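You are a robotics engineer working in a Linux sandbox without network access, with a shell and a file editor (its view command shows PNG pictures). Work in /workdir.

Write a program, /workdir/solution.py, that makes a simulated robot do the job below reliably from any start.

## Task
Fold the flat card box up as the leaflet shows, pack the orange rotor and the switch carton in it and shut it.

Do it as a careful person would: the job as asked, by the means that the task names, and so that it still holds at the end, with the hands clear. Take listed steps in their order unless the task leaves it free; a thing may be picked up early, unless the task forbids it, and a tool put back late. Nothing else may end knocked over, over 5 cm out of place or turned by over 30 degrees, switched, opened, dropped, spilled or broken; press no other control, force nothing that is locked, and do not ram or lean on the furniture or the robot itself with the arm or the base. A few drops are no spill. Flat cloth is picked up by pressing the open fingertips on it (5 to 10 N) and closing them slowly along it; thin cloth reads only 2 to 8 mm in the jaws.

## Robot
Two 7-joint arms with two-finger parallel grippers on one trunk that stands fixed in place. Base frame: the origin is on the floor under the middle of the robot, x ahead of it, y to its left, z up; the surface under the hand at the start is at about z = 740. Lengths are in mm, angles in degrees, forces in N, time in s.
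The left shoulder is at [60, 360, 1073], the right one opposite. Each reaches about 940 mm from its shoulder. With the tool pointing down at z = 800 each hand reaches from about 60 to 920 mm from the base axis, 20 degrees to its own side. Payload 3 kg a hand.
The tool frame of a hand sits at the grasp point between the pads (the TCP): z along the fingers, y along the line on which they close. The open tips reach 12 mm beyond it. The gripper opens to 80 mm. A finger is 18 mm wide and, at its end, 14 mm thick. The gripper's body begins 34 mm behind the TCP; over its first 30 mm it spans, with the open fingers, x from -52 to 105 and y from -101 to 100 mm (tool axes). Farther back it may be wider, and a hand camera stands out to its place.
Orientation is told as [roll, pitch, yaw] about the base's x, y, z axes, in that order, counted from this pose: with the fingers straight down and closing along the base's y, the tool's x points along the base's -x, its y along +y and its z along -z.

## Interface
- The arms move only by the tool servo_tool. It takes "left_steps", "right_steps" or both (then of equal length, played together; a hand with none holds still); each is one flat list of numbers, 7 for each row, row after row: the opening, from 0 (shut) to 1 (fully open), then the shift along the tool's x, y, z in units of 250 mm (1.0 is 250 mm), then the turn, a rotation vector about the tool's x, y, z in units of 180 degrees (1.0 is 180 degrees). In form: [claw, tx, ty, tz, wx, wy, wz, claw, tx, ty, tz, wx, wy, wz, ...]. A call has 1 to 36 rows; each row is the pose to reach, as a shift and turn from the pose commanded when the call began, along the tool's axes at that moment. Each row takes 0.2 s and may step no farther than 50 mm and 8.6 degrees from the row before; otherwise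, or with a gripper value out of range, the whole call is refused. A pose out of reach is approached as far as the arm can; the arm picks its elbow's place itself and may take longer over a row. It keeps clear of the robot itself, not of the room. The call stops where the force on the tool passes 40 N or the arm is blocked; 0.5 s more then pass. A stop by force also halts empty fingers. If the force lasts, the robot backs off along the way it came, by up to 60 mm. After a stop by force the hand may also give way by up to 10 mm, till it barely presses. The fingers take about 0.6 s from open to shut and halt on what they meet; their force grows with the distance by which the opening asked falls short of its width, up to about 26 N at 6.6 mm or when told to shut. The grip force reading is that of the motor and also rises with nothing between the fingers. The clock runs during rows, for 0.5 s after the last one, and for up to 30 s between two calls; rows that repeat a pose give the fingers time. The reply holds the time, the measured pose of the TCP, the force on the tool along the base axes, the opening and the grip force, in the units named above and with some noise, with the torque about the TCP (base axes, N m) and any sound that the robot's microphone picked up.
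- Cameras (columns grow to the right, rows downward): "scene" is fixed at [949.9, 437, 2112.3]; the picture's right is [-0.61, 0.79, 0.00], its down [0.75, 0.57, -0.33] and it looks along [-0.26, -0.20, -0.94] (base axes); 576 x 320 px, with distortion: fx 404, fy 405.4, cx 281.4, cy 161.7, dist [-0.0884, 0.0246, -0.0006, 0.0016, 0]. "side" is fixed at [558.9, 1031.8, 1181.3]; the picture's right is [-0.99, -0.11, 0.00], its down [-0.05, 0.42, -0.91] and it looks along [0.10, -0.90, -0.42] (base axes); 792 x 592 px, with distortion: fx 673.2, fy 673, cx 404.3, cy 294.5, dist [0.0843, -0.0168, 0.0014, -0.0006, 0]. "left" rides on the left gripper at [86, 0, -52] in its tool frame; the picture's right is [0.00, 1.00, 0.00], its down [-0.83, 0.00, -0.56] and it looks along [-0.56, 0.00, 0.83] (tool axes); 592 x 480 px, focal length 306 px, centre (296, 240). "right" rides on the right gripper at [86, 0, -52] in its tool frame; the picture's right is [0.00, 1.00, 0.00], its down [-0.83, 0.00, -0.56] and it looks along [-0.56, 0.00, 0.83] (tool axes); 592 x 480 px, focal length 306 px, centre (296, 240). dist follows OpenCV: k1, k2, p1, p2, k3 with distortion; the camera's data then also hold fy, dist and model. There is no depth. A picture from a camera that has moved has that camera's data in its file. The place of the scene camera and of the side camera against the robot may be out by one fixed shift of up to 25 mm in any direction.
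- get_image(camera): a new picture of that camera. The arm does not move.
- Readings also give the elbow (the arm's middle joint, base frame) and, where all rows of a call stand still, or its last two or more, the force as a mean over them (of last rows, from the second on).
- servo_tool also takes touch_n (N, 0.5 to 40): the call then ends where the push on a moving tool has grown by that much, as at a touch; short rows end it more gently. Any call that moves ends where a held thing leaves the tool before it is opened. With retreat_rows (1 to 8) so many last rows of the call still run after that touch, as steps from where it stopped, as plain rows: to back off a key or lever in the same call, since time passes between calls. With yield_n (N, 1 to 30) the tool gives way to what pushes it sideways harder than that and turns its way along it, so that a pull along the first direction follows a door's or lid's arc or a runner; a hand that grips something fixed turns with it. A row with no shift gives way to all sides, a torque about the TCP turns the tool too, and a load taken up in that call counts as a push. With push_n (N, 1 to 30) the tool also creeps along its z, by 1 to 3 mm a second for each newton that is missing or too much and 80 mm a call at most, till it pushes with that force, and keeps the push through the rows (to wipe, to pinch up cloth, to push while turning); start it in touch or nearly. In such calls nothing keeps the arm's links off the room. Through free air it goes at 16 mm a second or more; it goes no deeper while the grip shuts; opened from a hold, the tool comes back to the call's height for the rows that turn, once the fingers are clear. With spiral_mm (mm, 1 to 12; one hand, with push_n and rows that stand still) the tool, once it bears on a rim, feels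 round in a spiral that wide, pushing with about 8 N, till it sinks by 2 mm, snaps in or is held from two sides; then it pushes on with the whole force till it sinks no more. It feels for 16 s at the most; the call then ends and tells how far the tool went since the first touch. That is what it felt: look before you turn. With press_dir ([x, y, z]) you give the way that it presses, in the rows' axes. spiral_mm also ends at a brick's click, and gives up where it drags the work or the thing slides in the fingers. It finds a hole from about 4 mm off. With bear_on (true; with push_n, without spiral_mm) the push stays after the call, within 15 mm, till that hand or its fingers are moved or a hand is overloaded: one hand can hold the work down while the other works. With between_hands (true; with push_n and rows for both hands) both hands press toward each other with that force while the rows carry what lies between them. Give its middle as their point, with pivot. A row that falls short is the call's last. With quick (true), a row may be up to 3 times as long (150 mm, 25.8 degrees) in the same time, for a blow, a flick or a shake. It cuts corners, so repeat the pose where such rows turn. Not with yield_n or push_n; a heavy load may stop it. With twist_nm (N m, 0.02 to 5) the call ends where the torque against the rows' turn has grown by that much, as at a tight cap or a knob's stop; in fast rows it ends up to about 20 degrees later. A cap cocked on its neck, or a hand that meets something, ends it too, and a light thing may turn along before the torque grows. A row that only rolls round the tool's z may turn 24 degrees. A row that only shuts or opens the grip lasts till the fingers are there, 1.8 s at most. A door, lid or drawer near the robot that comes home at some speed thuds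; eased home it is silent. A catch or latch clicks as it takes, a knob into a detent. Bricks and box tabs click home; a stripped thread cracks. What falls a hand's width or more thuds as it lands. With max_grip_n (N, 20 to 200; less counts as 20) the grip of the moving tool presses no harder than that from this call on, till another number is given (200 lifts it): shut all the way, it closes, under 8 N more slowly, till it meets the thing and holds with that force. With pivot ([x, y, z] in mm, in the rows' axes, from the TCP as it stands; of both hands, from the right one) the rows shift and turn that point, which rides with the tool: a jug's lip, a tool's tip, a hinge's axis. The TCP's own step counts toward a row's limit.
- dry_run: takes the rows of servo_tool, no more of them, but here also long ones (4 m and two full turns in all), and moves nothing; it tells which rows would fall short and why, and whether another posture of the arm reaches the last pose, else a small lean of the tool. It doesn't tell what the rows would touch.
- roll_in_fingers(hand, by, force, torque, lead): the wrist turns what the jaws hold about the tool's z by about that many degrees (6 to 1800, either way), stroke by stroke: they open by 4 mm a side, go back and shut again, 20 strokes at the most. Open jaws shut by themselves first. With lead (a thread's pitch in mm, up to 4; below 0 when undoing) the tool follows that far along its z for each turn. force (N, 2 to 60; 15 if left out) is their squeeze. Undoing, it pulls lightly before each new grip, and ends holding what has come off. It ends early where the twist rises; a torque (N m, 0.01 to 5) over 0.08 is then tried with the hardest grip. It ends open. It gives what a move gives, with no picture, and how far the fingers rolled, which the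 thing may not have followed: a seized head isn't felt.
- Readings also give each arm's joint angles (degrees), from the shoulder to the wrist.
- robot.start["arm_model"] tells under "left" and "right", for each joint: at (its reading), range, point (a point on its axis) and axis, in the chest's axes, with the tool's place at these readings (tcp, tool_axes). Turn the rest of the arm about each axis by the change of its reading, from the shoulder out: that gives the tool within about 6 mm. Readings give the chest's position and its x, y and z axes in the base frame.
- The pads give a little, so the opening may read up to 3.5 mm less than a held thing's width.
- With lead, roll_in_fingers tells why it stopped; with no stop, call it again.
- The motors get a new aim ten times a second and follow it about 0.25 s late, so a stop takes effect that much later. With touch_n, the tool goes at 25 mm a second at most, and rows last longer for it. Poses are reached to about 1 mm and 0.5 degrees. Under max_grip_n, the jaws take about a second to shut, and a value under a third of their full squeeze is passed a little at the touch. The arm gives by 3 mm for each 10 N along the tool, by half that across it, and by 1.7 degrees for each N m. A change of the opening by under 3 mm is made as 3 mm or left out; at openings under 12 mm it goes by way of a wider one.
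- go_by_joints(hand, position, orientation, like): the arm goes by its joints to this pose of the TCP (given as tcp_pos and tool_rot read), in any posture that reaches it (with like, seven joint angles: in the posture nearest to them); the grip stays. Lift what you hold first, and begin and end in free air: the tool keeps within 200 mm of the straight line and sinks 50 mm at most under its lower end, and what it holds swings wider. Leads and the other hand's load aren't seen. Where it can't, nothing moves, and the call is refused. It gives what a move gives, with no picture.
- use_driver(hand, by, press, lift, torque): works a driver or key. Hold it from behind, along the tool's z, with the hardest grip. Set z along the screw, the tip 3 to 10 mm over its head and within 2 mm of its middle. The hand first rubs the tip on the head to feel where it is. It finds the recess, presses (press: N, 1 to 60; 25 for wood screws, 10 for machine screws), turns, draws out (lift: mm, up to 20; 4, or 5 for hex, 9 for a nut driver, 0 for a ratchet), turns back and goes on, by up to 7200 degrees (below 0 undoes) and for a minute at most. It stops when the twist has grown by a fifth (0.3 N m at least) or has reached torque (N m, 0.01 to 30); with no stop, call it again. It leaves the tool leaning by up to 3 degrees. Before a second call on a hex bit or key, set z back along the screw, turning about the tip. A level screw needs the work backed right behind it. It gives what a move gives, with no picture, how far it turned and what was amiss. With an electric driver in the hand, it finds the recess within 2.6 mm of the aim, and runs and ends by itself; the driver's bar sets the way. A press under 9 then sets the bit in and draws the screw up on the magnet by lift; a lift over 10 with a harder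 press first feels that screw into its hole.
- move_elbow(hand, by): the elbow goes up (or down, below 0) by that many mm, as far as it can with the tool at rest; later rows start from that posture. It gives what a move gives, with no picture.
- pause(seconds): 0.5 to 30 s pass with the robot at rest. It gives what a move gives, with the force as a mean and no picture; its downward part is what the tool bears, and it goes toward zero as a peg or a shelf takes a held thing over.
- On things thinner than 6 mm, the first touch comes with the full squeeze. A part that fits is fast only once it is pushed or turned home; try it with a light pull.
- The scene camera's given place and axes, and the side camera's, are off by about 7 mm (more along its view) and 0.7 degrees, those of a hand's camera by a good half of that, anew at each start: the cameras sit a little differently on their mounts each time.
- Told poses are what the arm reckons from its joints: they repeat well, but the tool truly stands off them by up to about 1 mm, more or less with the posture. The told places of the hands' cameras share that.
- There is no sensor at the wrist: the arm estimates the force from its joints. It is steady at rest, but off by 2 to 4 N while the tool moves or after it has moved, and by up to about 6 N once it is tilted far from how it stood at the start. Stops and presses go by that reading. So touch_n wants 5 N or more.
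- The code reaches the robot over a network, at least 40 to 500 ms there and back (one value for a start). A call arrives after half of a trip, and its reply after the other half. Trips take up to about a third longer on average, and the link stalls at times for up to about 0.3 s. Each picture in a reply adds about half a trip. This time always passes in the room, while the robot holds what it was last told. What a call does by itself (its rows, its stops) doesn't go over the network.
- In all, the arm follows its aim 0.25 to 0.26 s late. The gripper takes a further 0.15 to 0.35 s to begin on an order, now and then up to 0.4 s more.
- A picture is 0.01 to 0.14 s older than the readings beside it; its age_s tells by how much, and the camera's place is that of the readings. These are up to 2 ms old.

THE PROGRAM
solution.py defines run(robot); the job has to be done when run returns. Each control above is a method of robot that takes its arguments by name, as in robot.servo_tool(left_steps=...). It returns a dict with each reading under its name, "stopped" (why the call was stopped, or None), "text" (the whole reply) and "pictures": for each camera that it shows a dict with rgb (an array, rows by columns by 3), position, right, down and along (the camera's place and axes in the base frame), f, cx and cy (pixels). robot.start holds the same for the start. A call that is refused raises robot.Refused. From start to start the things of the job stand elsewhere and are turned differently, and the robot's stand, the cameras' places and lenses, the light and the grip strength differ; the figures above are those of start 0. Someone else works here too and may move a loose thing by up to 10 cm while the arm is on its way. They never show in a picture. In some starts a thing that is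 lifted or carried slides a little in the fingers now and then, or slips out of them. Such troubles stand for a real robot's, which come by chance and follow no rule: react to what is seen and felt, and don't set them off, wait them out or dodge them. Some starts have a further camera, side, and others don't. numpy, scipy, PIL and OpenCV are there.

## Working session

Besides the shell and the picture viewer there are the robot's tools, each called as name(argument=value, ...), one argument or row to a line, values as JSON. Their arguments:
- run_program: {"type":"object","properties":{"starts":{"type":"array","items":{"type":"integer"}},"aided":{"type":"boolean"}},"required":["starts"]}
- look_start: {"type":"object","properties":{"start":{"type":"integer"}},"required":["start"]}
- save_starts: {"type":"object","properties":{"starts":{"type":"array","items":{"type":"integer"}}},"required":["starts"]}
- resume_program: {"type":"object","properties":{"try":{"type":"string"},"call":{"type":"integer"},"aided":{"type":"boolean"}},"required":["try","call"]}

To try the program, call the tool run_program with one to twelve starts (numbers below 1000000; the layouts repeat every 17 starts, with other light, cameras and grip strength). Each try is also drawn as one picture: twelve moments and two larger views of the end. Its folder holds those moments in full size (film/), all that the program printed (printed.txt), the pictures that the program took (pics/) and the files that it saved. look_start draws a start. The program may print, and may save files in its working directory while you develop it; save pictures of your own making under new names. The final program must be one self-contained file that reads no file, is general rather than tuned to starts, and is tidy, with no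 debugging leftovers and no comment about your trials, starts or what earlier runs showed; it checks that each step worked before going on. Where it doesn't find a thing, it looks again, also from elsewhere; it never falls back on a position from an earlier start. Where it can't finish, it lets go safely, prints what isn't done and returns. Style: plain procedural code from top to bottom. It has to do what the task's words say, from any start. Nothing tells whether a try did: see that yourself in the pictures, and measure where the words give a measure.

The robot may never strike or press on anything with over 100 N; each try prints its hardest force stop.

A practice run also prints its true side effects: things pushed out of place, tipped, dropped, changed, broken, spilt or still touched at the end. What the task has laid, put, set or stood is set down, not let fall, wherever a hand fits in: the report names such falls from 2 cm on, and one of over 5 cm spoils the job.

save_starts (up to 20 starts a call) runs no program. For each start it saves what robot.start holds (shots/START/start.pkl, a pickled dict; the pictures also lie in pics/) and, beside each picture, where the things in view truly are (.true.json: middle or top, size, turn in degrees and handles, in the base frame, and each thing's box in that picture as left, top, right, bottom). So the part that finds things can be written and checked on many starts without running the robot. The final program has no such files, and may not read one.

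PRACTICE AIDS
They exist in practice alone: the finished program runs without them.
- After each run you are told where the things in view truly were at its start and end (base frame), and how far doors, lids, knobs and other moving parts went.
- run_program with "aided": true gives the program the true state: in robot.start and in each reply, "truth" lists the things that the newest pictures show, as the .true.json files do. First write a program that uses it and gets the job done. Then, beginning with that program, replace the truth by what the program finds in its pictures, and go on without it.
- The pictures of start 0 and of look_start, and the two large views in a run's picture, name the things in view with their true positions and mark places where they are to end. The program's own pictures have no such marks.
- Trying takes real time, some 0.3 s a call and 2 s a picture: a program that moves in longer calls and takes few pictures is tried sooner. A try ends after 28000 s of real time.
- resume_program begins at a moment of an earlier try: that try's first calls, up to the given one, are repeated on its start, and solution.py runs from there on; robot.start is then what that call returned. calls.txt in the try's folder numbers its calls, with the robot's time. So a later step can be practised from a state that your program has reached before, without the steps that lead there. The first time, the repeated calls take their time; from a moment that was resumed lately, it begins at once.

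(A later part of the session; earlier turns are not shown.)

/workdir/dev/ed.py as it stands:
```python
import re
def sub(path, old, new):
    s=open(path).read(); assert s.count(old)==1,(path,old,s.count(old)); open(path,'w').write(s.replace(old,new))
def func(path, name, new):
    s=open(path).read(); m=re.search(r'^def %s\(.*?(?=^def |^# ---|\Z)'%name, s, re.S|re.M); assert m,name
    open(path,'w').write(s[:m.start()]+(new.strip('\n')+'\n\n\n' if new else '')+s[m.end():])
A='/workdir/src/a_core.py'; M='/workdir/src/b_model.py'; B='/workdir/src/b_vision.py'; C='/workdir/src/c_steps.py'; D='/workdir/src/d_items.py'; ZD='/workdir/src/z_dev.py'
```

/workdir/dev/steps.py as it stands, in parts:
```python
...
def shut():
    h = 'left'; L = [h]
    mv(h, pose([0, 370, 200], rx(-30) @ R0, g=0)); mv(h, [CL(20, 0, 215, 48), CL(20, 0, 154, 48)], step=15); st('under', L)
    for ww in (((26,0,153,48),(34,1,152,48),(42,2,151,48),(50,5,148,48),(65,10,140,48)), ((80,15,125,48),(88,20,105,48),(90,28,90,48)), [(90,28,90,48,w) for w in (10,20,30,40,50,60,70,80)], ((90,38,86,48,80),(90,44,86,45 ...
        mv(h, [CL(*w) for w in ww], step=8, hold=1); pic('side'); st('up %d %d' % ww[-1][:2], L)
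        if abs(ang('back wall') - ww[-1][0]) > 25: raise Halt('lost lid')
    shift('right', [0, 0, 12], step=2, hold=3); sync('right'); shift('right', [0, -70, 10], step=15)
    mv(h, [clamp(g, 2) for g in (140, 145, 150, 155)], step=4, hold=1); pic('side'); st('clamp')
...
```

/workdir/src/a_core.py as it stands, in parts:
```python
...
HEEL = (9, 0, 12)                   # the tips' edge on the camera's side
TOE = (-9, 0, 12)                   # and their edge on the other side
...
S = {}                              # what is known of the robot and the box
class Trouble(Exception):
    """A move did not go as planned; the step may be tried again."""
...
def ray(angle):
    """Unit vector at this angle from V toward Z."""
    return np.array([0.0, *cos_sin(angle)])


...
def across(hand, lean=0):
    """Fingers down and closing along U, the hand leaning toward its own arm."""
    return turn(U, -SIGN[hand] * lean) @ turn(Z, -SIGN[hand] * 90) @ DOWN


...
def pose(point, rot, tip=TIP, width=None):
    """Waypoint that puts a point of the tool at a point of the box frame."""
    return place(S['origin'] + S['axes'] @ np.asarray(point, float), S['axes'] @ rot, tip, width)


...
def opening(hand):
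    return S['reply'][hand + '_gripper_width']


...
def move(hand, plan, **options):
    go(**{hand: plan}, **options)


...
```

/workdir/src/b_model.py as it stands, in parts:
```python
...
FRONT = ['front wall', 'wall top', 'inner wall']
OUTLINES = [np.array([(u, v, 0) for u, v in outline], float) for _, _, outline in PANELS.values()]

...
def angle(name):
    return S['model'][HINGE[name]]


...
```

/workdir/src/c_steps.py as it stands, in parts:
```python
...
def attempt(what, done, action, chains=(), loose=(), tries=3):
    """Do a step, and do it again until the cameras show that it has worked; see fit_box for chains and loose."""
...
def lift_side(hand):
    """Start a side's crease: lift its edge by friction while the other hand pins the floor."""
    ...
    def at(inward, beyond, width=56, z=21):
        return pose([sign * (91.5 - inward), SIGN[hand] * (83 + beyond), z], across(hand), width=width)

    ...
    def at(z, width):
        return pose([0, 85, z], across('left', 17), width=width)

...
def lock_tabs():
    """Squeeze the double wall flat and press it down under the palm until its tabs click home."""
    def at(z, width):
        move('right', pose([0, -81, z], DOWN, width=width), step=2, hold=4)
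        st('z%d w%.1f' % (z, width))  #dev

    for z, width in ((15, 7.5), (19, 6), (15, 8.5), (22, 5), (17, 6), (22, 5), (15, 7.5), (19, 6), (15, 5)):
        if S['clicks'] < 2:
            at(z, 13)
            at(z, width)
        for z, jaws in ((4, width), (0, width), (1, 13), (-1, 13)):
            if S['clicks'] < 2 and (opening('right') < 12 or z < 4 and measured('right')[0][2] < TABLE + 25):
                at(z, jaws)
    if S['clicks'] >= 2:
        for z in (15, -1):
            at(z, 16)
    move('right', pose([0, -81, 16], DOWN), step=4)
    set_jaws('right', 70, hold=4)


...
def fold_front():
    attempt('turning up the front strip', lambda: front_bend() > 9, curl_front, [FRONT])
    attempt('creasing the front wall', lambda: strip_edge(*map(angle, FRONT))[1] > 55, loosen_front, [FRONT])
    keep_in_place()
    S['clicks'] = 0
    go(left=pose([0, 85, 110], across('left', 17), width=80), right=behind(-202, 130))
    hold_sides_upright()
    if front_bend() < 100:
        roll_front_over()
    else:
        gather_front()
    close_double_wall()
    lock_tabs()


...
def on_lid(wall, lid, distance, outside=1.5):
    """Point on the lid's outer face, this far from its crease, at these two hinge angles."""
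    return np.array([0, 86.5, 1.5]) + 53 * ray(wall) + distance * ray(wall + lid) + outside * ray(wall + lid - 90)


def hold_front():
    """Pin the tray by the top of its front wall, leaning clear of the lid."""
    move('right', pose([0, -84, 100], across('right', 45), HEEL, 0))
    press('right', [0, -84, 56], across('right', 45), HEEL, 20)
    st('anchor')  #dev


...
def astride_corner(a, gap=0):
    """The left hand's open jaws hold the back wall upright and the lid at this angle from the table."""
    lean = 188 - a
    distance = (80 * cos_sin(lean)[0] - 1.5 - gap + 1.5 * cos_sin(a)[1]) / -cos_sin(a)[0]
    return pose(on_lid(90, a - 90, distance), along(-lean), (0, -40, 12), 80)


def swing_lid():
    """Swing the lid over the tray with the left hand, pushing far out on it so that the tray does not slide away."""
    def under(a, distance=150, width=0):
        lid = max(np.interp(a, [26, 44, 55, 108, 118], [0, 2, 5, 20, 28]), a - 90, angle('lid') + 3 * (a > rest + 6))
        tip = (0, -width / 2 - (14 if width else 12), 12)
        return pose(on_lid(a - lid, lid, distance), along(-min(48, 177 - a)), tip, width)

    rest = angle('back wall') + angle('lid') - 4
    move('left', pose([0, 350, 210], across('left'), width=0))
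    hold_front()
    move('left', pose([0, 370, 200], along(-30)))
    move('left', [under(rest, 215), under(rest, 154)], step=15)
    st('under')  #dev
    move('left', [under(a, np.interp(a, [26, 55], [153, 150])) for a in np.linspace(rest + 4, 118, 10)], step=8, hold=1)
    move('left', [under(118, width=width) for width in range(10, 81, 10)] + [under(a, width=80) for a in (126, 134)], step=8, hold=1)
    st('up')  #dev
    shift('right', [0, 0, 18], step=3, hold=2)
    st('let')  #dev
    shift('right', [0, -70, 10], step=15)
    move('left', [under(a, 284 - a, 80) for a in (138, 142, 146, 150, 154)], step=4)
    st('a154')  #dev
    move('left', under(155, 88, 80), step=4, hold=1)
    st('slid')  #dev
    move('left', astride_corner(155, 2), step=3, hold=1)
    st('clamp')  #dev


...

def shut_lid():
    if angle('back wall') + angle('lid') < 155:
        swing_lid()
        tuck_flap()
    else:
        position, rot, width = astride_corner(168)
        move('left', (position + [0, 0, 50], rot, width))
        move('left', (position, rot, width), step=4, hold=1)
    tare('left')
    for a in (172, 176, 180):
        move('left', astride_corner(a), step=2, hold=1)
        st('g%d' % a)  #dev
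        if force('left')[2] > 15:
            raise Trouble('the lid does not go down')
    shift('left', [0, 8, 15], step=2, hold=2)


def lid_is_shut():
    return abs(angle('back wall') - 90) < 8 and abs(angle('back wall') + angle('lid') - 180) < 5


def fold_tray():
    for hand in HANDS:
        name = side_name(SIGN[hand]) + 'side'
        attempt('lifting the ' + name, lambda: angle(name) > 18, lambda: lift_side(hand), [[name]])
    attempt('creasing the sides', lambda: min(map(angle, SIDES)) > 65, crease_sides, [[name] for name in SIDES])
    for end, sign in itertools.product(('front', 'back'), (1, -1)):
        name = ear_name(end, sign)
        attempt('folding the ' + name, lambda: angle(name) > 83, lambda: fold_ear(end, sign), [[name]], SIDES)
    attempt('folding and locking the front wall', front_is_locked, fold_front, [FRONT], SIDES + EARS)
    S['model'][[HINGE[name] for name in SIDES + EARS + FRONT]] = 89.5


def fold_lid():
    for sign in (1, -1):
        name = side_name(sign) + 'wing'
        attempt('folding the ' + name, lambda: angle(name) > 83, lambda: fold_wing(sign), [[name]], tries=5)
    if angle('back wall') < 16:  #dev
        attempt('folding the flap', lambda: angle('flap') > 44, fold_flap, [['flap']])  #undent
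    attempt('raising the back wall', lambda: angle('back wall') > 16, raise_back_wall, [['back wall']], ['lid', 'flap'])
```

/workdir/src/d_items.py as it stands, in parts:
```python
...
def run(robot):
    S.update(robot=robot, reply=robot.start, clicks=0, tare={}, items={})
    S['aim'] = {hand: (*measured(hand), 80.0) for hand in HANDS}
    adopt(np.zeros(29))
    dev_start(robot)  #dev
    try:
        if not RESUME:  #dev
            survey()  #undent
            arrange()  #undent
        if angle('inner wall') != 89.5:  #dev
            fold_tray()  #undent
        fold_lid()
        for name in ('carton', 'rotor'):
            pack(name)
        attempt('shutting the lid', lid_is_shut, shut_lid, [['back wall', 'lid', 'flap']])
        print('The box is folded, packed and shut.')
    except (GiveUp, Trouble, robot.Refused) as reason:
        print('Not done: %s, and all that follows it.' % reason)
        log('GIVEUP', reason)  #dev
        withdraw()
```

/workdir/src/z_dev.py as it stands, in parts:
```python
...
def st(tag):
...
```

View /workdir/runs/092_start70/film.png

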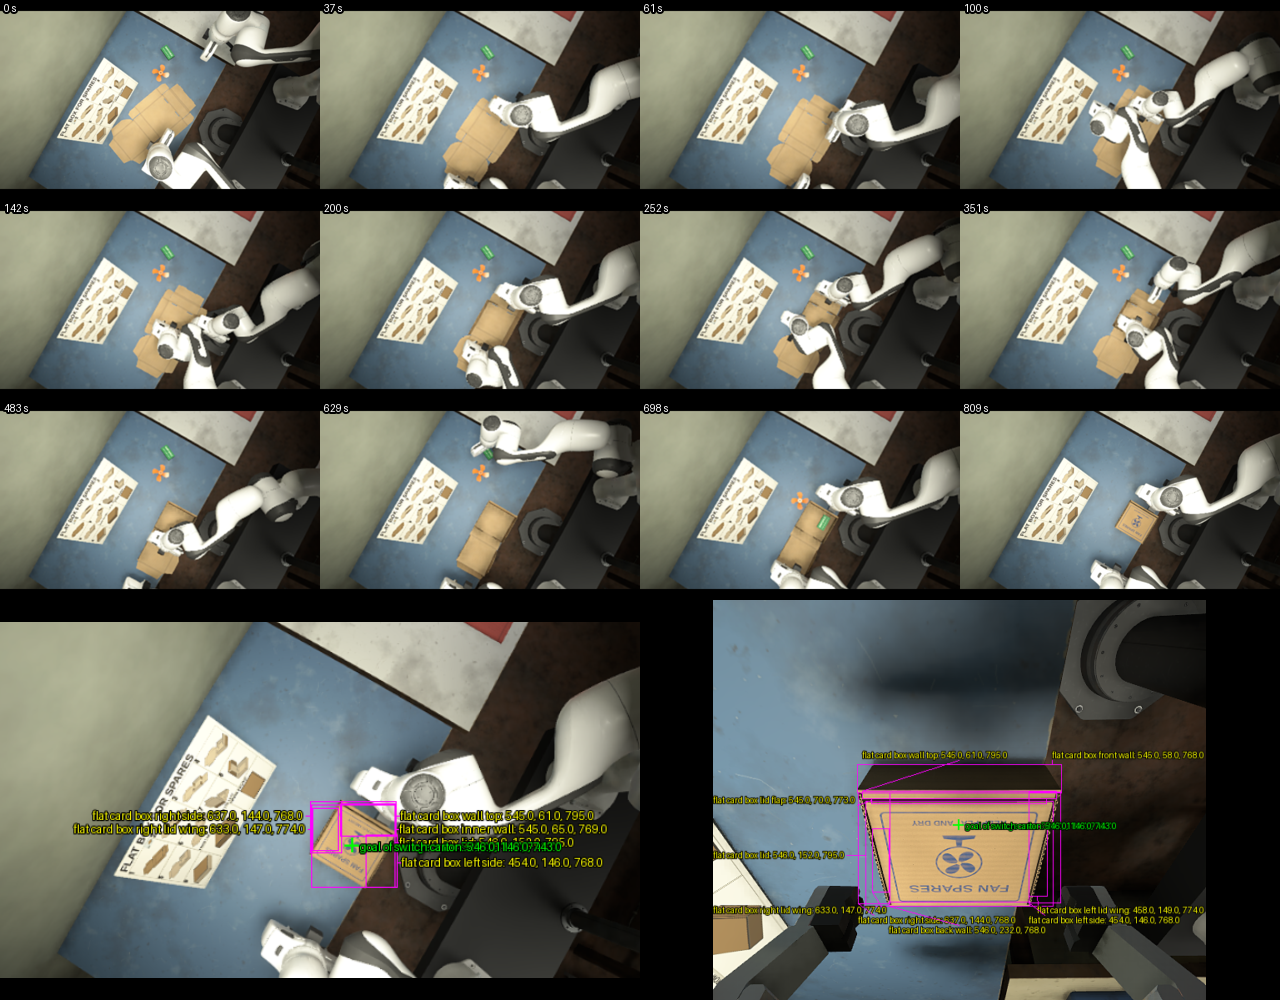

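```bash
cd /workdir && for t in 68 72; do grep -B7 -A3 'left hand): the force' runs/092_start$t/detail.txt | sed -E 's/ t=[0-9]+//; s/  */ /g' | cut -c1-130; echo; done; grep -B8 -A2 'limit at 43' runs/092_start70/detail.txt | sed -E 's/ t=[0-9]+//; s/  */ /g; s/L [-0-9. ]+F ([-0-9 ]+) w[0-9]+ //' | cut -c1-130; for t in 63 70; do grep -B7 '^trouble' runs/092_start$t/detail.txt | tail -8| sed -E 's/ t=[0-9]+//; s/  */ /g' | cut -c1-130; done
```

```text
home out 4 #177 sw1/6 
== foldinearbackear #179 box 598 144 2.3 NB=88 
hold #186 L 0 6 4.7 F -6 3 20 w40 R -1 -218 111.1 F 1 1 -1 sw9/-1 
 table 0.3 sag -0.2 #190 L 0 6 4.7 F -5 3 20 w40 R 0 -215 0.5 F -1 -3 2 sw9/-3 
 creep d0 z-0.7 #191 L 0 6 4.7 F -6 3 21 w40 R 0 -212 0.8 F -2 -6 3 sw9/-3 
 creep d-2 z-0.7 #192 L 0 6 4.7 F -5 3 20 w40 R 0 -211 0.8 F -2 -8 4 sw9/-3 
 creep d-4 z-0.7 #193 L 0 6 4.7 F -5 3 20 w40 R 0 -211 0.8 F -2 -12 4 sw9/-4 
 >> stopped in row 11 (left hand): the force on the tool passed its limit at 40 N 
c55 #196 L 1 6 4.9 F -7 2 22 w40 R 0 -185 46.1 F 0 -1 0 sw9/-3 
rest #198 L 1 6 4.9 F -7 2 22 w40 R 0 -222 21.4 F 0 0 0 sw9/-2 
home out 5 #200 sw1/6 

home out -26 #161 sw-5/10 
== foldinearbackear #163 box 496 163 1.3 NB=89 
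hold #169 L -1 5 4.9 F -5 -4 19 w40 R -1 -218 109.9 F 0 1 2 sw13/5 
 table 0.4 sag 0.3 #173 L -1 5 4.9 F -4 -4 18 w40 R 0 -215 0.8 F 0 -1 5 sw13/5 
 creep d0 z-0.1 #174 L -1 5 4.9 F -4 -4 18 w40 R 0 -210 0.7 F -1 -3 6 sw13/5 
 creep d-2 z-0.1 #175 L -1 5 4.9 F -4 -4 18 w40 R 0 -210 0.7 F -2 -6 6 sw13/5 
 creep d-4 z-0.1 #176 L -1 5 4.9 F -4 -3 18 w40 R -1 -210 0.8 F -1 -11 7 sw13/5 
 >> stopped in row 9 (left hand): the force on the tool passed its limit at 44 N 
c55 #179 L -1 7 4.8 F -4 -2 21 w40 R 0 -184 45.6 F 0 3 3 sw13/5 
rest #181 L -1 7 4.8 F -4 -2 21 w40 R -1 -222 20.5 F 0 2 2 sw13/5 
home out -27 #183 sw-5/9 

 >> stopped in row 4 (right hand): the held thing left the tool
B z14 w17 #250 R 0 -79 14.0 F 0 0 -1 w17 sw10/10 
B z13 w13 #251 R 0 -81 12.6 F 0 0 0 w13 sw10/10 
z15 w13.0 #252 R 0 -81 14.9 F 0 0 0 w13 sw10/10 
z15 w7.5 #253 R 0 -81 14.9 F 1 0 0 w9 sw10/10 
z4 w7.5 #254 R 1 -81 14.7 F -6 -5 22 w10 sw10/10 
 >> heard: click, click
z0 w7.5 #255 R 1 -80 14.4 F -9 -7 30 w10 sw10/9 
 >> stopped in row 3 (right hand): the force on the tool passed its limit at 43 N 
trouble #256 R 1 -81 10.4 F -1 0 1 w16 sw10/9 
home out 3 #259 sw0/14 
released #405 R -42 -18 10.8 F 2 1 -1 w50 sw-0/-3 
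home out 2 #408 sw0/-3 
== packicarto #410 box 547 134 -1.0 
down rotor #417 R 210 -235 12.6 F 2 0 0 w62 sw-0/-21 
grip ff 17 #418 R 210 -235 12.7 F 2 0 0 w27 sw-0/-21 
 >> stopped in row 4 (right hand): the held thing left the tool
carry #422 R 210 -235 83.3 F 0 0 0 sw-0/-20 
trouble #425 R 210 -236 137.5 F 1 -1 -1 w80 sw-0/-20 
== packicarto #390 box 545 148 -0.5 
down rotor #397 R 221 -200 11.8 F -1 0 -1 w62 sw-0/16 
grip ff 17 #398 R 221 -200 11.8 F 0 0 -1 w27 sw-0/16 
carry #400 R 221 -200 84.1 F -1 1 -2 w27 sw-0/16 
 >> stopped in row 12 (right hand): the held thing left the tool
carry #403 R 34 28 83.1 F 0 -1 0 sw-0/23 
home out 3 #419 sw1/10 
trouble #419 sw1/10 
```

```bash
cd /workdir && for f in $(grep -l 'not in the fingers' runs/*/log.txt); do d=$(dirname $f); echo "# $d"; grep -A3 'not in the fingers' $f | cut -c1-70 | tr '\n' ';'; echo; grep -B2 -A1 'held thing left' $d/detail.txt | grep -B2 -A1 -E 'held thing' | grep -E -A2 '^(carry|grip)' | sed -E 's/ t=[0-9]+//; s/  */ /g; s/sw.*//; s/stopped in //; s/\(right hand\): the held thing left the tool//' | cut -c1-60 | tr '\n' ';'; echo; done
```

```text
# runs/058_start9
TROUBLE moving the rotor aside the rotor is not in the fingers;movinrotoraside #46 t=67 box 590 127 -0.8  rotor 927 -155 -64 carton 5;TROUBLE moving the rotor aside a pose is out of reach;movinrotoraside #55 t=78 box 590 127 -0.8  rotor 927 -155 -64 carton 5;

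# runs/065_start22
TROUBLE moving the carton aside the carton is not in the fingers;movincartoaside #76 t=111 box 596 235 1.5 rotor 757 -88 100 carton 609;movincartoaside #95 t=138 box 596 235 1.5 rotor 757 -88 100 carton 660;bringblankintoplace #109 t=157 box 596 143 0.6 ;

# runs/065_start38
TROUBLE packing the rotor the rotor is not in the fingers;packirotor #339 t=585 box 497 150 1.0 carton -41 0 90 ;packirotor #358 t=618 box 497 150 1.0 rotor 34 29 90 carton -41 -0 92 ;shuttlid #389 t=682 box 496 146 0.8 bw=90 lid=88 flap=70 ;

# runs/080_start56
TROUBLE packing the rotor the rotor is not in the fingers;packirotor #502 t=979 box 595 92 -0.0 ;inside rotor 34 30 0 [0. 0.];shuttlid #536 t=1060 box 595 94 0.6 bw=94 lid=85 flap=60 ;
carry #492 R 34 29 84.3 F -2 1 -1 w27 ;carry #493 R 34 28 41.0 F -2 0 0 w6 ; >> row 1 ;trouble #497 R 34 28 138.3 F -2 2 -1 w80 ;
# runs/080_start61
TROUBLE packing the carton the carton is not in the fingers;packicarto #390 t=698 box 461 176 0.8 ;packicarto #407 t=726 box 456 177 0.0 ;inside carton -41 -18 89 [0. 0.];
grip ff 20 #369 R 153 -439 5.0 F 1 0 0 w44 ;carry #371 R 153 -439 76.4 F 0 0 -1 w44 ; >> row 19 ;carry #373 R -42 -18 77.1 F 1 0 1 ;
# runs/092_start63
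TROUBLE packing the rotor the rotor is not in the fingers;packirotor #430 t=748 box 547 134 -1.1 ;packirotor #447 t=780 box 547 135 -1.0 ;inside rotor 37 28 88 [0. 0.];
grip ff 17 #418 R 210 -235 12.7 F 2 0 0 w27 ; >> row 4 ;carry #422 R 210 -235 83.3 F 0 0 0 ;
# runs/092_start70
TROUBLE packing the rotor the rotor is not in the fingers;packirotor #424 t=701 box 545 148 -0.5 ;packirotor #443 t=735 box 545 148 -0.5 ;inside rotor 35 32 89 [0. 0.];
grip ff 17 #398 R 221 -200 11.8 F 0 0 -1 w27 ;carry #400 R 221 -200 84.1 F -1 1 -2 w27 ; >> row 12 ;carry #403 R 34 28 83.1 F 0 -1 0 ;
```

```bash
cd /workdir && ls runs/080_start56 | tr '\n' ' '; cat runs/080_start56/printed.txt; for t in 62 63 64 65 66 67 69 70; do grep -E '^(c55| creep)' runs/092_start$t/detail.txt | grep -B1 '^c55' | sed -E 's/ t=[0-9]+//; s/  */ /g; s/#[0-9]+ //' | cut -c1-110; done
```

```text
calls.txt detail.txt film film.png log.txt pics printed.txt solution.py states.txt truth.jsonl folding and locking the front wall: stopped in row 3 (right hand): the force on the tool passed its limit at 69 N
packing the rotor: the rotor is not in the fingers
The box is folded, packed and shut.
 creep d-4 z-0.4 L -1 6 4.8 F -2 1 19 w40 R 1 -210 0.8 F -3 -11 5 sw10/2 
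c55 L -1 8 4.6 F -2 4 18 w40 R 1 -186 46.0 F 0 -7 4 sw10/3 
 creep d-4 z-0.5 L 0 6 4.5 F -6 4 20 w40 R 0 -211 0.9 F 0 -14 5 sw11/-15 
c55 L 0 7 4.6 F -3 5 19 w40 R 1 -187 46.6 F 1 -9 5 sw11/-15 
 creep d-4 z-1.1 L -1 6 5.2 F 0 2 19 w40 R -1 -210 0.7 F -4 -11 6 sw9/1 
c55 L 0 7 5.2 F 0 4 18 w41 R 0 -186 46.5 F -2 -7 6 sw9/2 
 creep d-4 z-0.9 L 0 6 5.0 F -2 2 19 w40 R 0 -210 0.8 F -1 -12 5 sw11/0 
c55 L 0 7 4.9 F -3 4 19 w40 R 0 -186 46.4 F 2 -9 2 sw11/1 
 creep d-4 z-0.7 L 0 6 4.7 F -2 -1 20 w40 R -1 -210 0.7 F -2 -13 4 sw8/3 
c55 L 0 7 4.8 F -1 2 21 w40 R 0 -186 46.7 F 0 -10 6 sw8/3 
 creep d-4 z-1.5 L 0 7 4.9 F -6 1 21 w40 R 0 -211 0.7 F -3 -15 9 sw8/3 
c55 L 0 8 5.0 F -4 4 21 w40 R 0 -186 46.4 F 0 -9 6 sw8/3 
 creep d-4 z-1.1 L -1 6 4.6 F -5 1 21 w40 R 0 -211 0.7 F -1 -14 6 sw13/0 
c55 L -1 7 4.7 F -6 3 21 w40 R 0 -186 46.5 F -2 -9 6 sw13/1 
 creep d-6 z-1.1 L -1 6 4.5 F -3 1 17 w40 R 0 -209 0.7 F -3 -13 6 sw13/6 
c55 L 0 8 4.7 F -4 5 18 w40 R 0 -185 45.9 F -3 -9 6 sw13/7 
```

```bash
cd /workdir && cat > /tmp/e.py <<'EOF'
exec(open('/workdir/dev/ed.py').read())
sub(C,"""def shut_lid():
    if angle('back wall') + angle('lid') < 155:
""",'''def lay_lid_back():
    """Draw a lid that has sprung open back onto the table; bent as it is, its wings would land on the back ears."""
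    def by_flap(wall, ahead=0, depth=20):
        return pose(on_lid(wall, lid, 162.9, 0) + 45 * ray(wall + lid + angle('flap')) - ahead * V - depth * Z, rot, TOE, 0)

    wall, lid, rot = angle('back wall'), angle('lid'), across('left', 10)
    move('left', pose([0, 255, 270], rot, width=0))
    hold_front()
    move('left', [by_flap(wall, 25, -40), by_flap(wall, 25)], step=20)
    st('hook')  #dev
    move('left', [by_flap(a) for a in np.linspace(wall, 0, 12)], step=10)
    st('drawn')  #dev
    arc = [pose(on_lid(0, a, 150, -1.5), rot, TOE) for a in np.linspace(lid - 10, 0, 8)]
    move('left', arc, step=8, hold=10)
    st('flat')  #dev
    move('left', arc[::-1] + [by_flap(0, 60, -40)], step=10)
    st('released')  #dev


def lid_is_bent():
    return angle('lid') > 33 and angle('back wall') + angle('lid') < 155


def shut_lid():
    attempt('laying the lid back', lambda: not lid_is_bent(), lay_lid_back, [LID])
    if angle('back wall') + angle('lid') < 155:
''')
sub(M,"OUTLINES = [","LID = ['back wall', 'lid', 'flap']\nOUTLINES = [")
sub(D,"[['back wall', 'lid', 'flap']]","[LID]")
sub(C,"""        for z in (15, -1):
            at(z, 16)
""","""        for z, jaws in ((9, opening('right')), (15, 16), (-1, 16)):
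            at(z, jaws)
""")
sub(C,"curl_front, [FRONT])","curl_front, [FRONT], tries=5)")
sub(C,"lambda: lift_side(hand), [[name]])","lambda: lift_side(hand), [[name]], tries=5)")
EOF
python3 /tmp/e.py; cat > src/extra.py <<'EOF'

_tuck = tuck_flap
def tuck_flap():
    global tuck_flap
    _tuck()
    move('left', astride_corner(150), step=2, hold=5)
    tuck_flap = _tuck
    move('left', (S['aim']['left'][0] + [0, 30, 10], None, None), step=5)
    move('left', (S['aim']['left'][0] + [0, 100, 60], None, None), step=10)
    raise Trouble('test')
EOF
grep packirotor runs/092_start62/log.txt | cut -c1-40; c=$(grep packirotor runs/092_start62/log.txt | tail -1 | sed -E 's/.*#([0-9]+).*/\1/'); ./mk vision 092_start62:$c; echo $c
```

```text
packirotor #380 t=658 box 463 170 -0.5 
380
```

resume_program(
  try="092_start62",
  call=380,
  aided=true,
)

```text
start 62: the program ran to its end; ended at 778 s after 60 calls; force stops 0; side effects: none; picture: runs/093_start62/film.png
truly, at the start (base frame, mm): flat card box middle [568.0, 65.0, 741.0], turned -2.0 degrees; orange rotor middle [636.0, -211.0, 749.0], turned -89.0 degrees; flat card box inside top [568.0, 67.0, 743.0], turned -2.0 degrees; switch carton middle [497.0, -232.0, 749.0], turned -21.0 degrees; flat card box back wall middle [572.0, 178.0, 741.0], turned to -0.0 degrees (shut 90.0, open 0.0); flat card box left back ear middle [454.0, 182.0, 741.0], turned to 0.0 degrees (shut 90.0, open 0.0); flat card box left side middle [449.0, 70.0, 741.0], turned to 0.0 degrees (shut 90.0, open 0.0); flat card box lid middle [576.0, 286.0, 741.0], turned to 0.0 degrees (shut 90.0, open 0.0); flat card box right back ear middle [690.0, 173.0, 741.0], turned to 0.0 degrees (shut 90.0, open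 0.0); flat card box left lid wing middle [469.0, 294.0, 741.0], turned to 0.0 degrees (shut 90.0, open 0.0); flat card box right side middle [686.0, 60.0, 741.0], turned to 0.0 degrees (shut 90.0, open 0.0); flat card box front wall middle [563.0, -48.0, 741.0], turned to -0.0 degrees (shut 90.0, open 0.0); flat card box left front ear middle [445.0, -43.0, 741.0], turned to -0.0 degrees (shut 90.0, open 0.0); flat card box right lid wing middle [684.0, 285.0, 741.0], turned to 0.0 degrees (shut 90.0, open 0.0); flat card box inner wall middle [561.0, -108.0, 741.0], turned to -0.0 degrees (shut 90.0, open 0.0); flat card box wall top middle [562.0, -78.0, 741.0], turned to -0.0 degrees (shut 90.0, open 0.0)
truly, at the end (base frame, mm): flat card box middle [468.0, 173.0, 741.0], turned 1.0 degrees; orange rotor middle [501.0, 203.0, 752.0], turned -44.0 degrees; flat card box inside top [467.0, 175.0, 743.0], turned 1.0 degrees; switch carton middle [427.0, 152.0, 752.0], turned 91.0 degrees; flat card box wall top middle [469.0, 90.0, 795.0], turned to 88.3 degrees (shut 90.0, open 0.0); flat card box lid flap middle [469.0, 98.0, 785.0], turned to 90.4 degrees (shut 90.0, open 0.0); flat card box front wall middle [469.0, 86.0, 768.0], turned to 89.5 degrees (shut 90.0, open 0.0); flat card box inner wall middle [469.0, 94.0, 769.0], turned to 90.9 degrees (shut 90.0, open 0.0); flat card box left front ear middle [407.0, 89.0, 768.0], turned to 89.6 degrees (shut 90.0, open 0.0); flat card box right front ear middle [532.0, 91.0, 768.0], turned to 89.6 degrees (shut 90.0, open 0.0); flat card box lid middle [467.0, 181.0, 801.0], turned to 88.1 degrees (shut 90.0, open 0.0); flat card box left lid wing middle [380.0, 174.0, 781.0], turned to 88.4 degrees (shut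 90.0, open 0.0); flat card box right lid wing middle [555.0, 178.0, 781.0], turned to 88.5 degrees (shut 90.0, open 0.0); flat card box left side middle [376.0, 172.0, 768.0], turned to 89.1 degrees (shut 90.0, open 0.0); flat card box right side middle [559.0, 175.0, 768.0], turned to 89.1 degrees (shut 90.0, open 0.0); flat card box back wall middle [466.0, 261.0, 768.0], turned to 87.3 degrees (shut 90.0, open 0.0)
truly, parts that move: flat card box back wall turns from 90 (shut) to 0 (open) degrees: -0 at the start, -0.1 to 90.5 on the way, 87.3 at the end; flat card box left back ear turns from 90 (shut) to 0 (open) degrees: 0 at the start, -2 to 169.3 on the way, 89.4 at the end; flat card box left side turns from 90 (shut) to 0 (open) degrees: 0 at the start, 0 to 136 on the way, 89.1 at the end; flat card box lid turns from 90 (shut) to 0 (open) degrees: 0 at the start, -0.7 to 88.2 on the way, 88.1 at the end; flat card box right back ear turns from 90 (shut) to 0 (open) degrees: 0 at the start, -1.2 to 169.3 on the way, 89.4 at the end; flat card box left lid wing turns from 90 (shut) to 0 (open) degrees: 0 at the start, 0 to 166.3 on the way, 88.4 at the end; flat card box right side turns from 90 (shut) to 0 (open) degrees: 0 at the start, 0 to 135.2 on the way, 89.1 at the end; flat card box front wall turns from 90 (shut) to 0 (open) degrees: -0 at the start, -0 to 90.5 on the way, 89.5 at the end
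shutting the lid: test
Not done: shutting the lid, and all that follows it.
```

```bash
cd /workdir && t=$(ls runs | tail -1); echo $t; dev/R $t 1 70 200 | grep -v '^home' | sed -E 's/R [-0-9. ]+F ([-0-9 ]+) /R(\1) /; s/#[0-9]+ //; s/ w[0-9]+ / /g; s/gap[0-9]+ [a-z0-9-]+ //' | sed -n '/^trouble/,$p' | cut -c1-130 | head -36
```

```text
093_start62
trouble L -1 188 137.0 F 1 -1 0 R(3 -1 1) | 1 -3 y0 bw=87 lid=81 flap=92
== shuttlid box 463 166 -0.6 e -0.1 -1.1 -0.2 Ns=90/89 Fs=90/89 NF=90/90 FF=90/90 NB=90/89 FB=90/89 fw=90/89 wt=90/88 iw=90/91 bw=
g172 L 0 51 65.9 F -4 -1 30 | 1 1 y0 t1 
g176 L 0 49 63.5 F -2 -3 29 | 1 1 y-1 lid=83
g180 L 0 49 60.6 F -3 -3 29 | 1 2 y-1 lid=87 flap=91
== shuttlid box 467 172 1.0 e -0.3 -0.8 -0.3 lid=88/88 flap=107/90 
g172 L 0 50 64.9 F -8 1 32 | 0 1 y1 
g176 L 0 49 62.4 F -4 1 30 | 0 1 y1 
g180 L 1 49 59.5 F -4 0 29 | 0 1 y1 
== shuttlid box 467 173 0.9 e -0.8 -0.8 -0.0 flap=114/90 
```

```bash
cd /workdir && cat > /tmp/e.py <<'EOF'
exec(open('/workdir/dev/ed.py').read())
sub(C,"""        move('left', (position + [0, 0, 50], rot, width))
        move('left', (position, rot, width), step=4, hold=1)
""","""        back = position + S['axes'] @ (12 * V)      # the back wall leans out a little
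        move('left', (back + 50 * Z, rot, width))
        move('left', [(back, rot, width), (position, rot, width)], step=4, hold=1)
        st('again')  #dev
""")
EOF
python3 /tmp/e.py; cat > src/extra.py <<'EOF'

_tuck = tuck_flap
TIMES = []
def tuck_flap():
    TIMES.append(1)
    if len(TIMES) > 1: _tuck()
    else: move('left', astride_corner(172), step=2, hold=10)
    move('left', astride_corner(150), step=2, hold=5)
    move('left', (S['aim']['left'][0] + [0, 30, 10], None, None), step=5)
    move('left', (S['aim']['left'][0] + [0, 100, 60], None, None), step=10)
    raise Trouble('test')
EOF
./mk vision 092_start62:380
```

```text
(no output)
```

resume_program(
  try="092_start62",
  call=380,
  aided=true,
)

```text
start 62: the program ran to its end; ended at 828 s after 74 calls; force stops 2, the hardest at 40 N; side effects: none; picture: runs/094_start62/film.png
truly, at the start (base frame, mm): flat card box middle [568.0, 65.0, 741.0], turned -2.0 degrees; orange rotor middle [636.0, -211.0, 749.0], turned -89.0 degrees; flat card box inside top [568.0, 67.0, 743.0], turned -2.0 degrees; switch carton middle [497.0, -232.0, 749.0], turned -21.0 degrees; flat card box back wall middle [572.0, 178.0, 741.0], turned to -0.0 degrees (shut 90.0, open 0.0); flat card box left back ear middle [454.0, 182.0, 741.0], turned to 0.0 degrees (shut 90.0, open 0.0); flat card box left side middle [449.0, 70.0, 741.0], turned to 0.0 degrees (shut 90.0, open 0.0); flat card box lid middle [576.0, 286.0, 741.0], turned to 0.0 degrees (shut 90.0, open 0.0); flat card box right back ear middle [690.0, 173.0, 741.0], turned to 0.0 degrees (shut 90.0, open 0.0); flat card box left lid wing middle [469.0, 294.0, 741.0], turned to 0.0 degrees (shut 90.0, open 0.0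); flat card box right side middle [686.0, 60.0, 741.0], turned to 0.0 degrees (shut 90.0, open 0.0); flat card box front wall middle [563.0, -48.0, 741.0], turned to -0.0 degrees (shut 90.0, open 0.0); flat card box left front ear middle [445.0, -43.0, 741.0], turned to -0.0 degrees (shut 90.0, open 0.0); flat card box right lid wing middle [684.0, 285.0, 741.0], turned to 0.0 degrees (shut 90.0, open 0.0); flat card box inner wall middle [561.0, -108.0, 741.0], turned to -0.0 degrees (shut 90.0, open 0.0); flat card box wall top middle [562.0, -78.0, 741.0], turned to -0.0 degrees (shut 90.0, open 0.0)
truly, at the end (base frame, mm): flat card box middle [462.0, 160.0, 741.0], turned -1.0 degrees; orange rotor middle [497.0, 190.0, 752.0], turned -46.0 degrees; flat card box inside top [462.0, 162.0, 743.0], turned -1.0 degrees; switch carton middle [420.0, 142.0, 752.0], turned 89.0 degrees; flat card box wall top middle [460.0, 77.0, 795.0], turned to 88.3 degrees (shut 90.0, open 0.0); flat card box lid middle [464.0, 277.0, 863.0], turned to 43.5 degrees (shut 90.0, open 0.0); flat card box lid flap middle [464.0, 253.0, 956.0], turned to 56.9 degrees (shut 90.0, open 0.0); flat card box front wall middle [460.0, 73.0, 768.0], turned to 89.5 degrees (shut 90.0, open 0.0); flat card box inner wall middle [460.0, 80.0, 769.0], turned to 90.9 degrees (shut 90.0, open 0.0); flat card box right front ear middle [523.0, 76.0, 768.0], turned to 89.6 degrees (shut 90.0, open 0.0); flat card box right lid wing middle [551.0, 254.0, 866.0], turned to 88.9 degrees (shut 90.0, open 0.0); flat card box left lid wing middle [376.0, 258.0, 866.0], turned to 88.4 degrees (shut 90.0, open 0.0); flat card box left side middle [370.0, 162.0, 768.0], turned to 89.2 degrees (shut 90.0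, open 0.0); flat card box right side middle [554.0, 158.0, 768.0], turned to 89.2 degrees (shut 90.0, open 0.0); flat card box back wall middle [464.0, 264.0, 762.0], turned to 49.6 degrees (shut 90.0, open 0.0); flat card box right back ear middle [526.0, 244.0, 768.0], turned to 86.9 degrees (shut 90.0, open 0.0)
truly, parts that move: flat card box back wall turns from 90 (shut) to 0 (open) degrees: -0 at the start, -0 to 90.5 on the way, 49.6 at the end; flat card box left back ear turns from 90 (shut) to 0 (open) degrees: 0 at the start, 0 to 90 on the way, 88.5 at the end; flat card box left side turns from 90 (shut) to 0 (open) degrees: 0 at the start, 0 to 89.2 on the way, 89.2 at the end; flat card box lid turns from 90 (shut) to 0 (open) degrees: 0 at the start, -0.7 to 79.6 on the way, 43.5 at the end; flat card box right back ear turns from 90 (shut) to 0 (open) degrees: 0 at the start, 0 to 90 on the way, 86.9 at the end; flat card box left lid wing turns from 90 (shut) to 0 (open) degrees: 0 at the start, 0 to 88.4 on the way, 88.4 at the end; flat card box right side turns from 90 (shut) to 0 (open) degrees: 0 at the start, 0 to 89.2 on the way, 89.2 at the end; flat card box front wall turns from 90 (shut) to 0 (open) degrees: -0 at the start, -0 to 90.5 on the way, 89.5 at the end
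shutting the lid: test
laying the lid back: stopped in row 23 (left hand): the force on the tool passed its limit at 40 N
laying the lid back: stopped in row 23 (left hand): the force on the tool passed its limit at 40 N
Not done: laying the lid back, and all that follows it.
```

```bash
cd /workdir && t=$(ls runs | tail -1); echo $t; dev/R $t 1 90 300 | grep -v '^home' | sed -E 's/R [-0-9. ]+F ([-0-9 ]+) /R(\1) /; s/#[0-9]+ //; s/ w[0-9]+ / /g; s/gap[0-9]+ [a-z0-9-]+ //; s/Ns=.* iw=[0-9/]+ //' | sed -n '/^trouble/,$p' | cut -c1-130 | head -40
```

```text
094_start62
trouble L -2 187 136.4 F 1 -2 0 R(4 0 2) | -1 -10 y-1 NB=88 FB=87 bw=50 lid=44
== shuttlid box 461 159 -1.3 e -0.6 -0.9 -0.2 bw=53/50 lid=36/44 flap=0/57 Nw=88/88 Fw=88/89 
anchor R(1 -2 21) | 1 1 y-1 
hook R(1 -2 21) | 1 1 y-1 
drawn L -1 317 101.9 F 1 -1 1 R(1 -2 22) | 1 1 y-1 
 >> stopped in row 23 (left hand): the force on the tool passed its limit at 40 N 
trouble L -1 300 1.8 F 2 -1 0 R(2 1 3) | 1 1 y-1 
== layinlidback box 461 159 -1.3 e -0.6 -0.5 -0.2 
anchor R(0 -3 21) | 1 1 y-1 
hook R(-1 -3 22) | 1 1 y-1 fw=90
drawn L 0 315 103.4 F 1 0 0 R(0 -3 21) | 1 1 y-1 
 >> stopped in row 23 (left hand): the force on the tool passed its limit at 40 N 
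trouble L 0 297 2.0 F 0 -1 -1 R(2 -1 4) | 1 1 y-1 fw=90
== layinlidback box 461 160 -1.3 e -0.3 -0.6 -0.4 
anchor R(1 -1 21) | 1 0 y-1 
hook R(1 -2 22) | 1 0 y-1 
drawn L 0 315 104.3 F 0 -1 0 R(1 -2 21) | 1 0 y-1 
flat L 0 299 2.0 F 0 -1 3 R(2 -2 21) | 1 0 y-1 
released R(2 -2 20) | 1 0 y-1 
== layinlidback box 461 159 -1.3 e -0.3 -1.0 -0.2 
```

```bash
cd /workdir && cat > /tmp/e.py <<'EOF'
exec(open('/workdir/dev/ed.py').read())
func(C,'lay_lid_back','''
def lay_lid_back():
    """Draw a lid that has sprung open back onto the table; bent as it is, its wings would land on the back ears."""
    def by_flap(wall, ahead=0, depth=25):
        return pose(on_lid(wall, lid, 162.9, 0) + 45 * ray(wall + lid + 57) - ahead * V - depth * Z, rot, TOE, 0)

    wall, lid, rot = angle('back wall'), angle('lid'), across('left', 10)
    move('left', pose([0, 255, 270], rot, width=0))
    hold_front()
    move('left', [by_flap(wall, 45, -40), by_flap(wall, 45)], step=20)
    move('left', [by_flap(a) for a in np.linspace(wall, 0, 12)], step=10)
    st('drawn')  #dev
    arc = [pose(on_lid(0, a, 150, -1.5), rot, HEEL) for a in np.linspace(lid - 10, 1, 8)]
    move('left', arc, step=8, hold=10)
    st('flat')  #dev
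    move('left', arc[::-1] + [by_flap(0, 60, -40)], step=10)
    st('released')  #dev
''')
EOF
python3 /tmp/e.py; sed -i 's/TIMES = \[\]/TIMES = [1]/' src/extra.py; cat >> src/extra.py <<'EOF'
def pack(name): pass
def fold_lid(): pass
EOF
head -3 runs/094_start62/log.txt | cut -c1-60;  c=$(grep shuttlid runs/094_start62/log.txt | head -1 | sed -E 's/.*#([0-9]+).*/\1/'); ./mk vision 094_start62:$c; echo $c
```

```text
inside carton -43 -19 90 [0. 0.]
inside rotor 35 30 -2 [0. 0.]
TROUBLE shutting the lid test
411
```

resume_program(
  try="094_start62",
  call=411,
  aided=true,
)

```text
start 62: the program ran to its end; ended at 833 s after 56 calls; force stops 3, the hardest at 109 N; side effects: none; picture: runs/095_start62/film.png
truly, at the start (base frame, mm): flat card box middle [568.0, 65.0, 741.0], turned -2.0 degrees; orange rotor middle [636.0, -211.0, 749.0], turned -89.0 degrees; flat card box inside top [568.0, 67.0, 743.0], turned -2.0 degrees; switch carton middle [497.0, -232.0, 749.0], turned -21.0 degrees; flat card box back wall middle [572.0, 178.0, 741.0], turned to -0.0 degrees (shut 90.0, open 0.0); flat card box left back ear middle [454.0, 182.0, 741.0], turned to 0.0 degrees (shut 90.0, open 0.0); flat card box left side middle [449.0, 70.0, 741.0], turned to 0.0 degrees (shut 90.0, open 0.0); flat card box lid middle [576.0, 286.0, 741.0], turned to 0.0 degrees (shut 90.0, open 0.0); flat card box right back ear middle [690.0, 173.0, 741.0], turned to 0.0 degrees (shut 90.0, open 0.0); flat card box left lid wing middle [469.0, 294.0, 741.0], turned to 0.0 degrees (shut 90.0, open 0.0); flat card box right side middle [686.0, 60.0, 741.0], turned to 0.0 degrees (shut 90.0, open 0.0); flat card box front wall middle [563.0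, -48.0, 741.0], turned to -0.0 degrees (shut 90.0, open 0.0); flat card box left front ear middle [445.0, -43.0, 741.0], turned to -0.0 degrees (shut 90.0, open 0.0); flat card box right lid wing middle [684.0, 285.0, 741.0], turned to 0.0 degrees (shut 90.0, open 0.0); flat card box inner wall middle [561.0, -108.0, 741.0], turned to -0.0 degrees (shut 90.0, open 0.0); flat card box wall top middle [562.0, -78.0, 741.0], turned to -0.0 degrees (shut 90.0, open 0.0)
truly, at the end (base frame, mm): flat card box middle [462.0, 161.0, 741.0], turned -1.0 degrees; orange rotor middle [497.0, 190.0, 752.0], turned -46.0 degrees; flat card box inside top [462.0, 162.0, 743.0], turned -1.0 degrees; switch carton middle [420.0, 142.0, 752.0], turned 89.0 degrees; flat card box wall top middle [460.0, 77.0, 795.0], turned to 88.3 degrees (shut 90.0, open 0.0); flat card box lid flap middle [468.0, 474.0, 781.0], turned to 47.3 degrees (shut 90.0, open 0.0); flat card box front wall middle [460.0, 74.0, 768.0], turned to 89.5 degrees (shut 90.0, open 0.0); flat card box inner wall middle [460.0, 81.0, 769.0], turned to 90.9 degrees (shut 90.0, open 0.0); flat card box left front ear middle [398.0, 78.0, 768.0], turned to 89.6 degrees (shut 90.0, open 0.0); flat card box right front ear middle [523.0, 76.0, 768.0], turned to 89.6 degrees (shut 90.0, open 0.0); flat card box right lid wing middle [554.0, 380.0, 773.0], turned to 88.9 degrees (shut 90.0, open 0.0); flat card box lid middle [466.0, 381.0, 752.0], turned to 7.5 degrees (shut 90.0, open 0.0); flat card box left lid wing middle [379.0, 384.0, 773.0], turned to 88.4 degrees (shut 90.0, open 0.0); flat card box left side middle [370.0, 162.0, 768.0], turned to 89.2 degrees (shut 90.0, open 0.0); flat card box right side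 middle [554.0, 159.0, 768.0], turned to 89.2 degrees (shut 90.0, open 0.0); flat card box back wall middle [464.0, 274.0, 742.0], turned to 0.1 degrees (shut 90.0, open 0.0)
truly, parts that move: flat card box back wall turns from 90 (shut) to 0 (open) degrees: -0 at the start, -0 to 90.5 on the way, 0.1 at the end; flat card box left back ear turns from 90 (shut) to 0 (open) degrees: 0 at the start, 0 to 90 on the way, 88.5 at the end; flat card box left side turns from 90 (shut) to 0 (open) degrees: 0 at the start, 0 to 89.2 on the way, 89.2 at the end; flat card box lid turns from 90 (shut) to 0 (open) degrees: 0 at the start, -0.7 to 79.6 on the way, 7.5 at the end; flat card box right back ear turns from 90 (shut) to 0 (open) degrees: 0 at the start, 0 to 90 on the way, 86.9 at the end; flat card box left lid wing turns from 90 (shut) to 0 (open) degrees: 0 at the start, 0 to 88.4 on the way, 88.4 at the end; flat card box right side turns from 90 (shut) to 0 (open) degrees: 0 at the start, 0 to 89.2 on the way, 89.2 at the end; flat card box front wall turns from 90 (shut) to 0 (open) degrees: -0 at the start, -0 to 90.5 on the way, 89.5 at the end
shutting the lid: stopped in row 13 (left hand): the force on the tool passed its limit at 102 N
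shutting the lid: stopped in row 14 (left hand): the force on the tool passed its limit at 109 N
shutting the lid: stopped in row 13 (left hand): the force on the tool passed its limit at 87 N
Not done: shutting the lid, and all that follows it.
```

```bash
cd /workdir && t=$(ls runs | tail -1); echo $t; dev/R $t 1 90 300 | grep -v '^home' | sed -E 's/R [-0-9. ]+F ([-0-9 ]+) /R(\1) /; s/#[0-9]+ //; s/ w[0-9]+ / /g; s/gap[0-9]+ [a-z0-9-]+ //; s/Ns=.* iw=[0-9/]+ //' | cut -c1-120 | head -36
```

```text
095_start62
anchor R(0 -4 20) | 1 1 y-1 bw=50 lid=44 flap=57 Nw=88 Fw=89
drawn L 0 278 115.3 F 1 -1 1 R(0 -4 20) | 1 1 y-1 lid=21 flap=47
flat L 0 280 7.4 F 2 -1 1 R(0 -3 20) | 1 1 y-1 bw=0 lid=1
released R(1 -3 20) | 1 1 y-1 lid=7
== layinlidback box 461 160 -1.2 e -0.5 -0.8 -0.2 lid=8/7 flap=45/47 Nw=88/88 Fw=88/89 
anchor R(1 -3 20) | 1 1 y-1 
 >> stopped in row 13 (left hand): the force on the tool passed its limit at 102 N 
trouble L 0 363 32.6 F 0 -1 2 R(3 -2 2) | 1 0 y-1 
== shuttlid box 461 159 -1.2 e -0.6 -1.3 -0.3 
anchor R(3 -1 20) | 1 1 y-1 
 >> stopped in row 14 (left hand): the force on the tool passed its limit at 109 N 
trouble L 1 365 31.2 F 1 -1 3 R(4 0 4) | 1 2 y-1 
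== shuttlid box 461 160 -1.2 e -0.5 -1.0 -0.0 
anchor R(-1 -2 19) | 1 1 y-1 
 >> stopped in row 13 (left hand): the force on the tool passed its limit at 87 N 
trouble L 0 363 33.8 F 1 -1 0 R(1 -1 5) | 1 1 y-1 
== shuttlid box 461 160 -1.2 e -0.5 -1.0 -0.0 
```

```bash
cd /workdir && grep -h raisibackwall runs/092*/log.txt runs/080*/log.txt | grep -o 'bw=[0-9]*' | sort | tr '\n' ' '; cat > /tmp/e.py <<'EOF'
exec(open('/workdir/dev/ed.py').read())
sub(C,"    rest = angle('back wall') + angle('lid') - 4\n","    rest = max(lid_angle() - 4, 17)     # any lower, and the gripper's body would meet the table\n")
sub(C,'''def lid_is_bent():
    return angle('lid') > 33 and angle('back wall') + angle('lid') < 155


def shut_lid():
    attempt('laying the lid back', lambda: not lid_is_bent(), lay_lid_back, [LID])
    if angle('back wall') + angle('lid') < 155:
''','''def shut_lid():
    if lid_angle() < 155:
        if angle('lid') > 33:
            attempt('laying the lid back', lambda: angle('lid') < 20, lay_lid_back, [LID])
        if angle('back wall') < 18:
            fold_lid()
''')
sub(C,"abs(angle('back wall') + angle('lid') - 180) < 5","abs(lid_angle() - 180) < 5")
sub(C,"def hold_front():",'''def lid_angle():
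    """The lid's angle from the table: 0 lying open, 180 shut."""
    return angle('back wall') + angle('lid')


def hold_front():''')
sub(C,"lambda: angle('back wall') > 16,","lambda: angle('back wall') > 18,")
EOF
python3 /tmp/e.py; cat > src/extra.py <<'EOF'

_tuck = tuck_flap
TIMES = []
def tuck_flap():
    _tuck()
    move('left', astride_corner(150), step=2, hold=5)
    move('left', (S['aim']['left'][0] + [0, 30, 10], None, None), step=5)
    move('left', (S['aim']['left'][0] + [0, 100, 60], None, None), step=10)
    raise Trouble('test')
def pack(name): pass
_fold_lid = fold_lid
def fold_lid():
    TIMES.append(1)
    if len(TIMES) > 1: _fold_lid()
EOF
./mk vision 094_start62:411
```

```text
bw=22 bw=22 bw=23 bw=23 bw=24 bw=24 bw=24 bw=24 bw=25 bw=25 bw=25 bw=25 bw=25 bw=25 bw=25 bw=26 bw=26 
```

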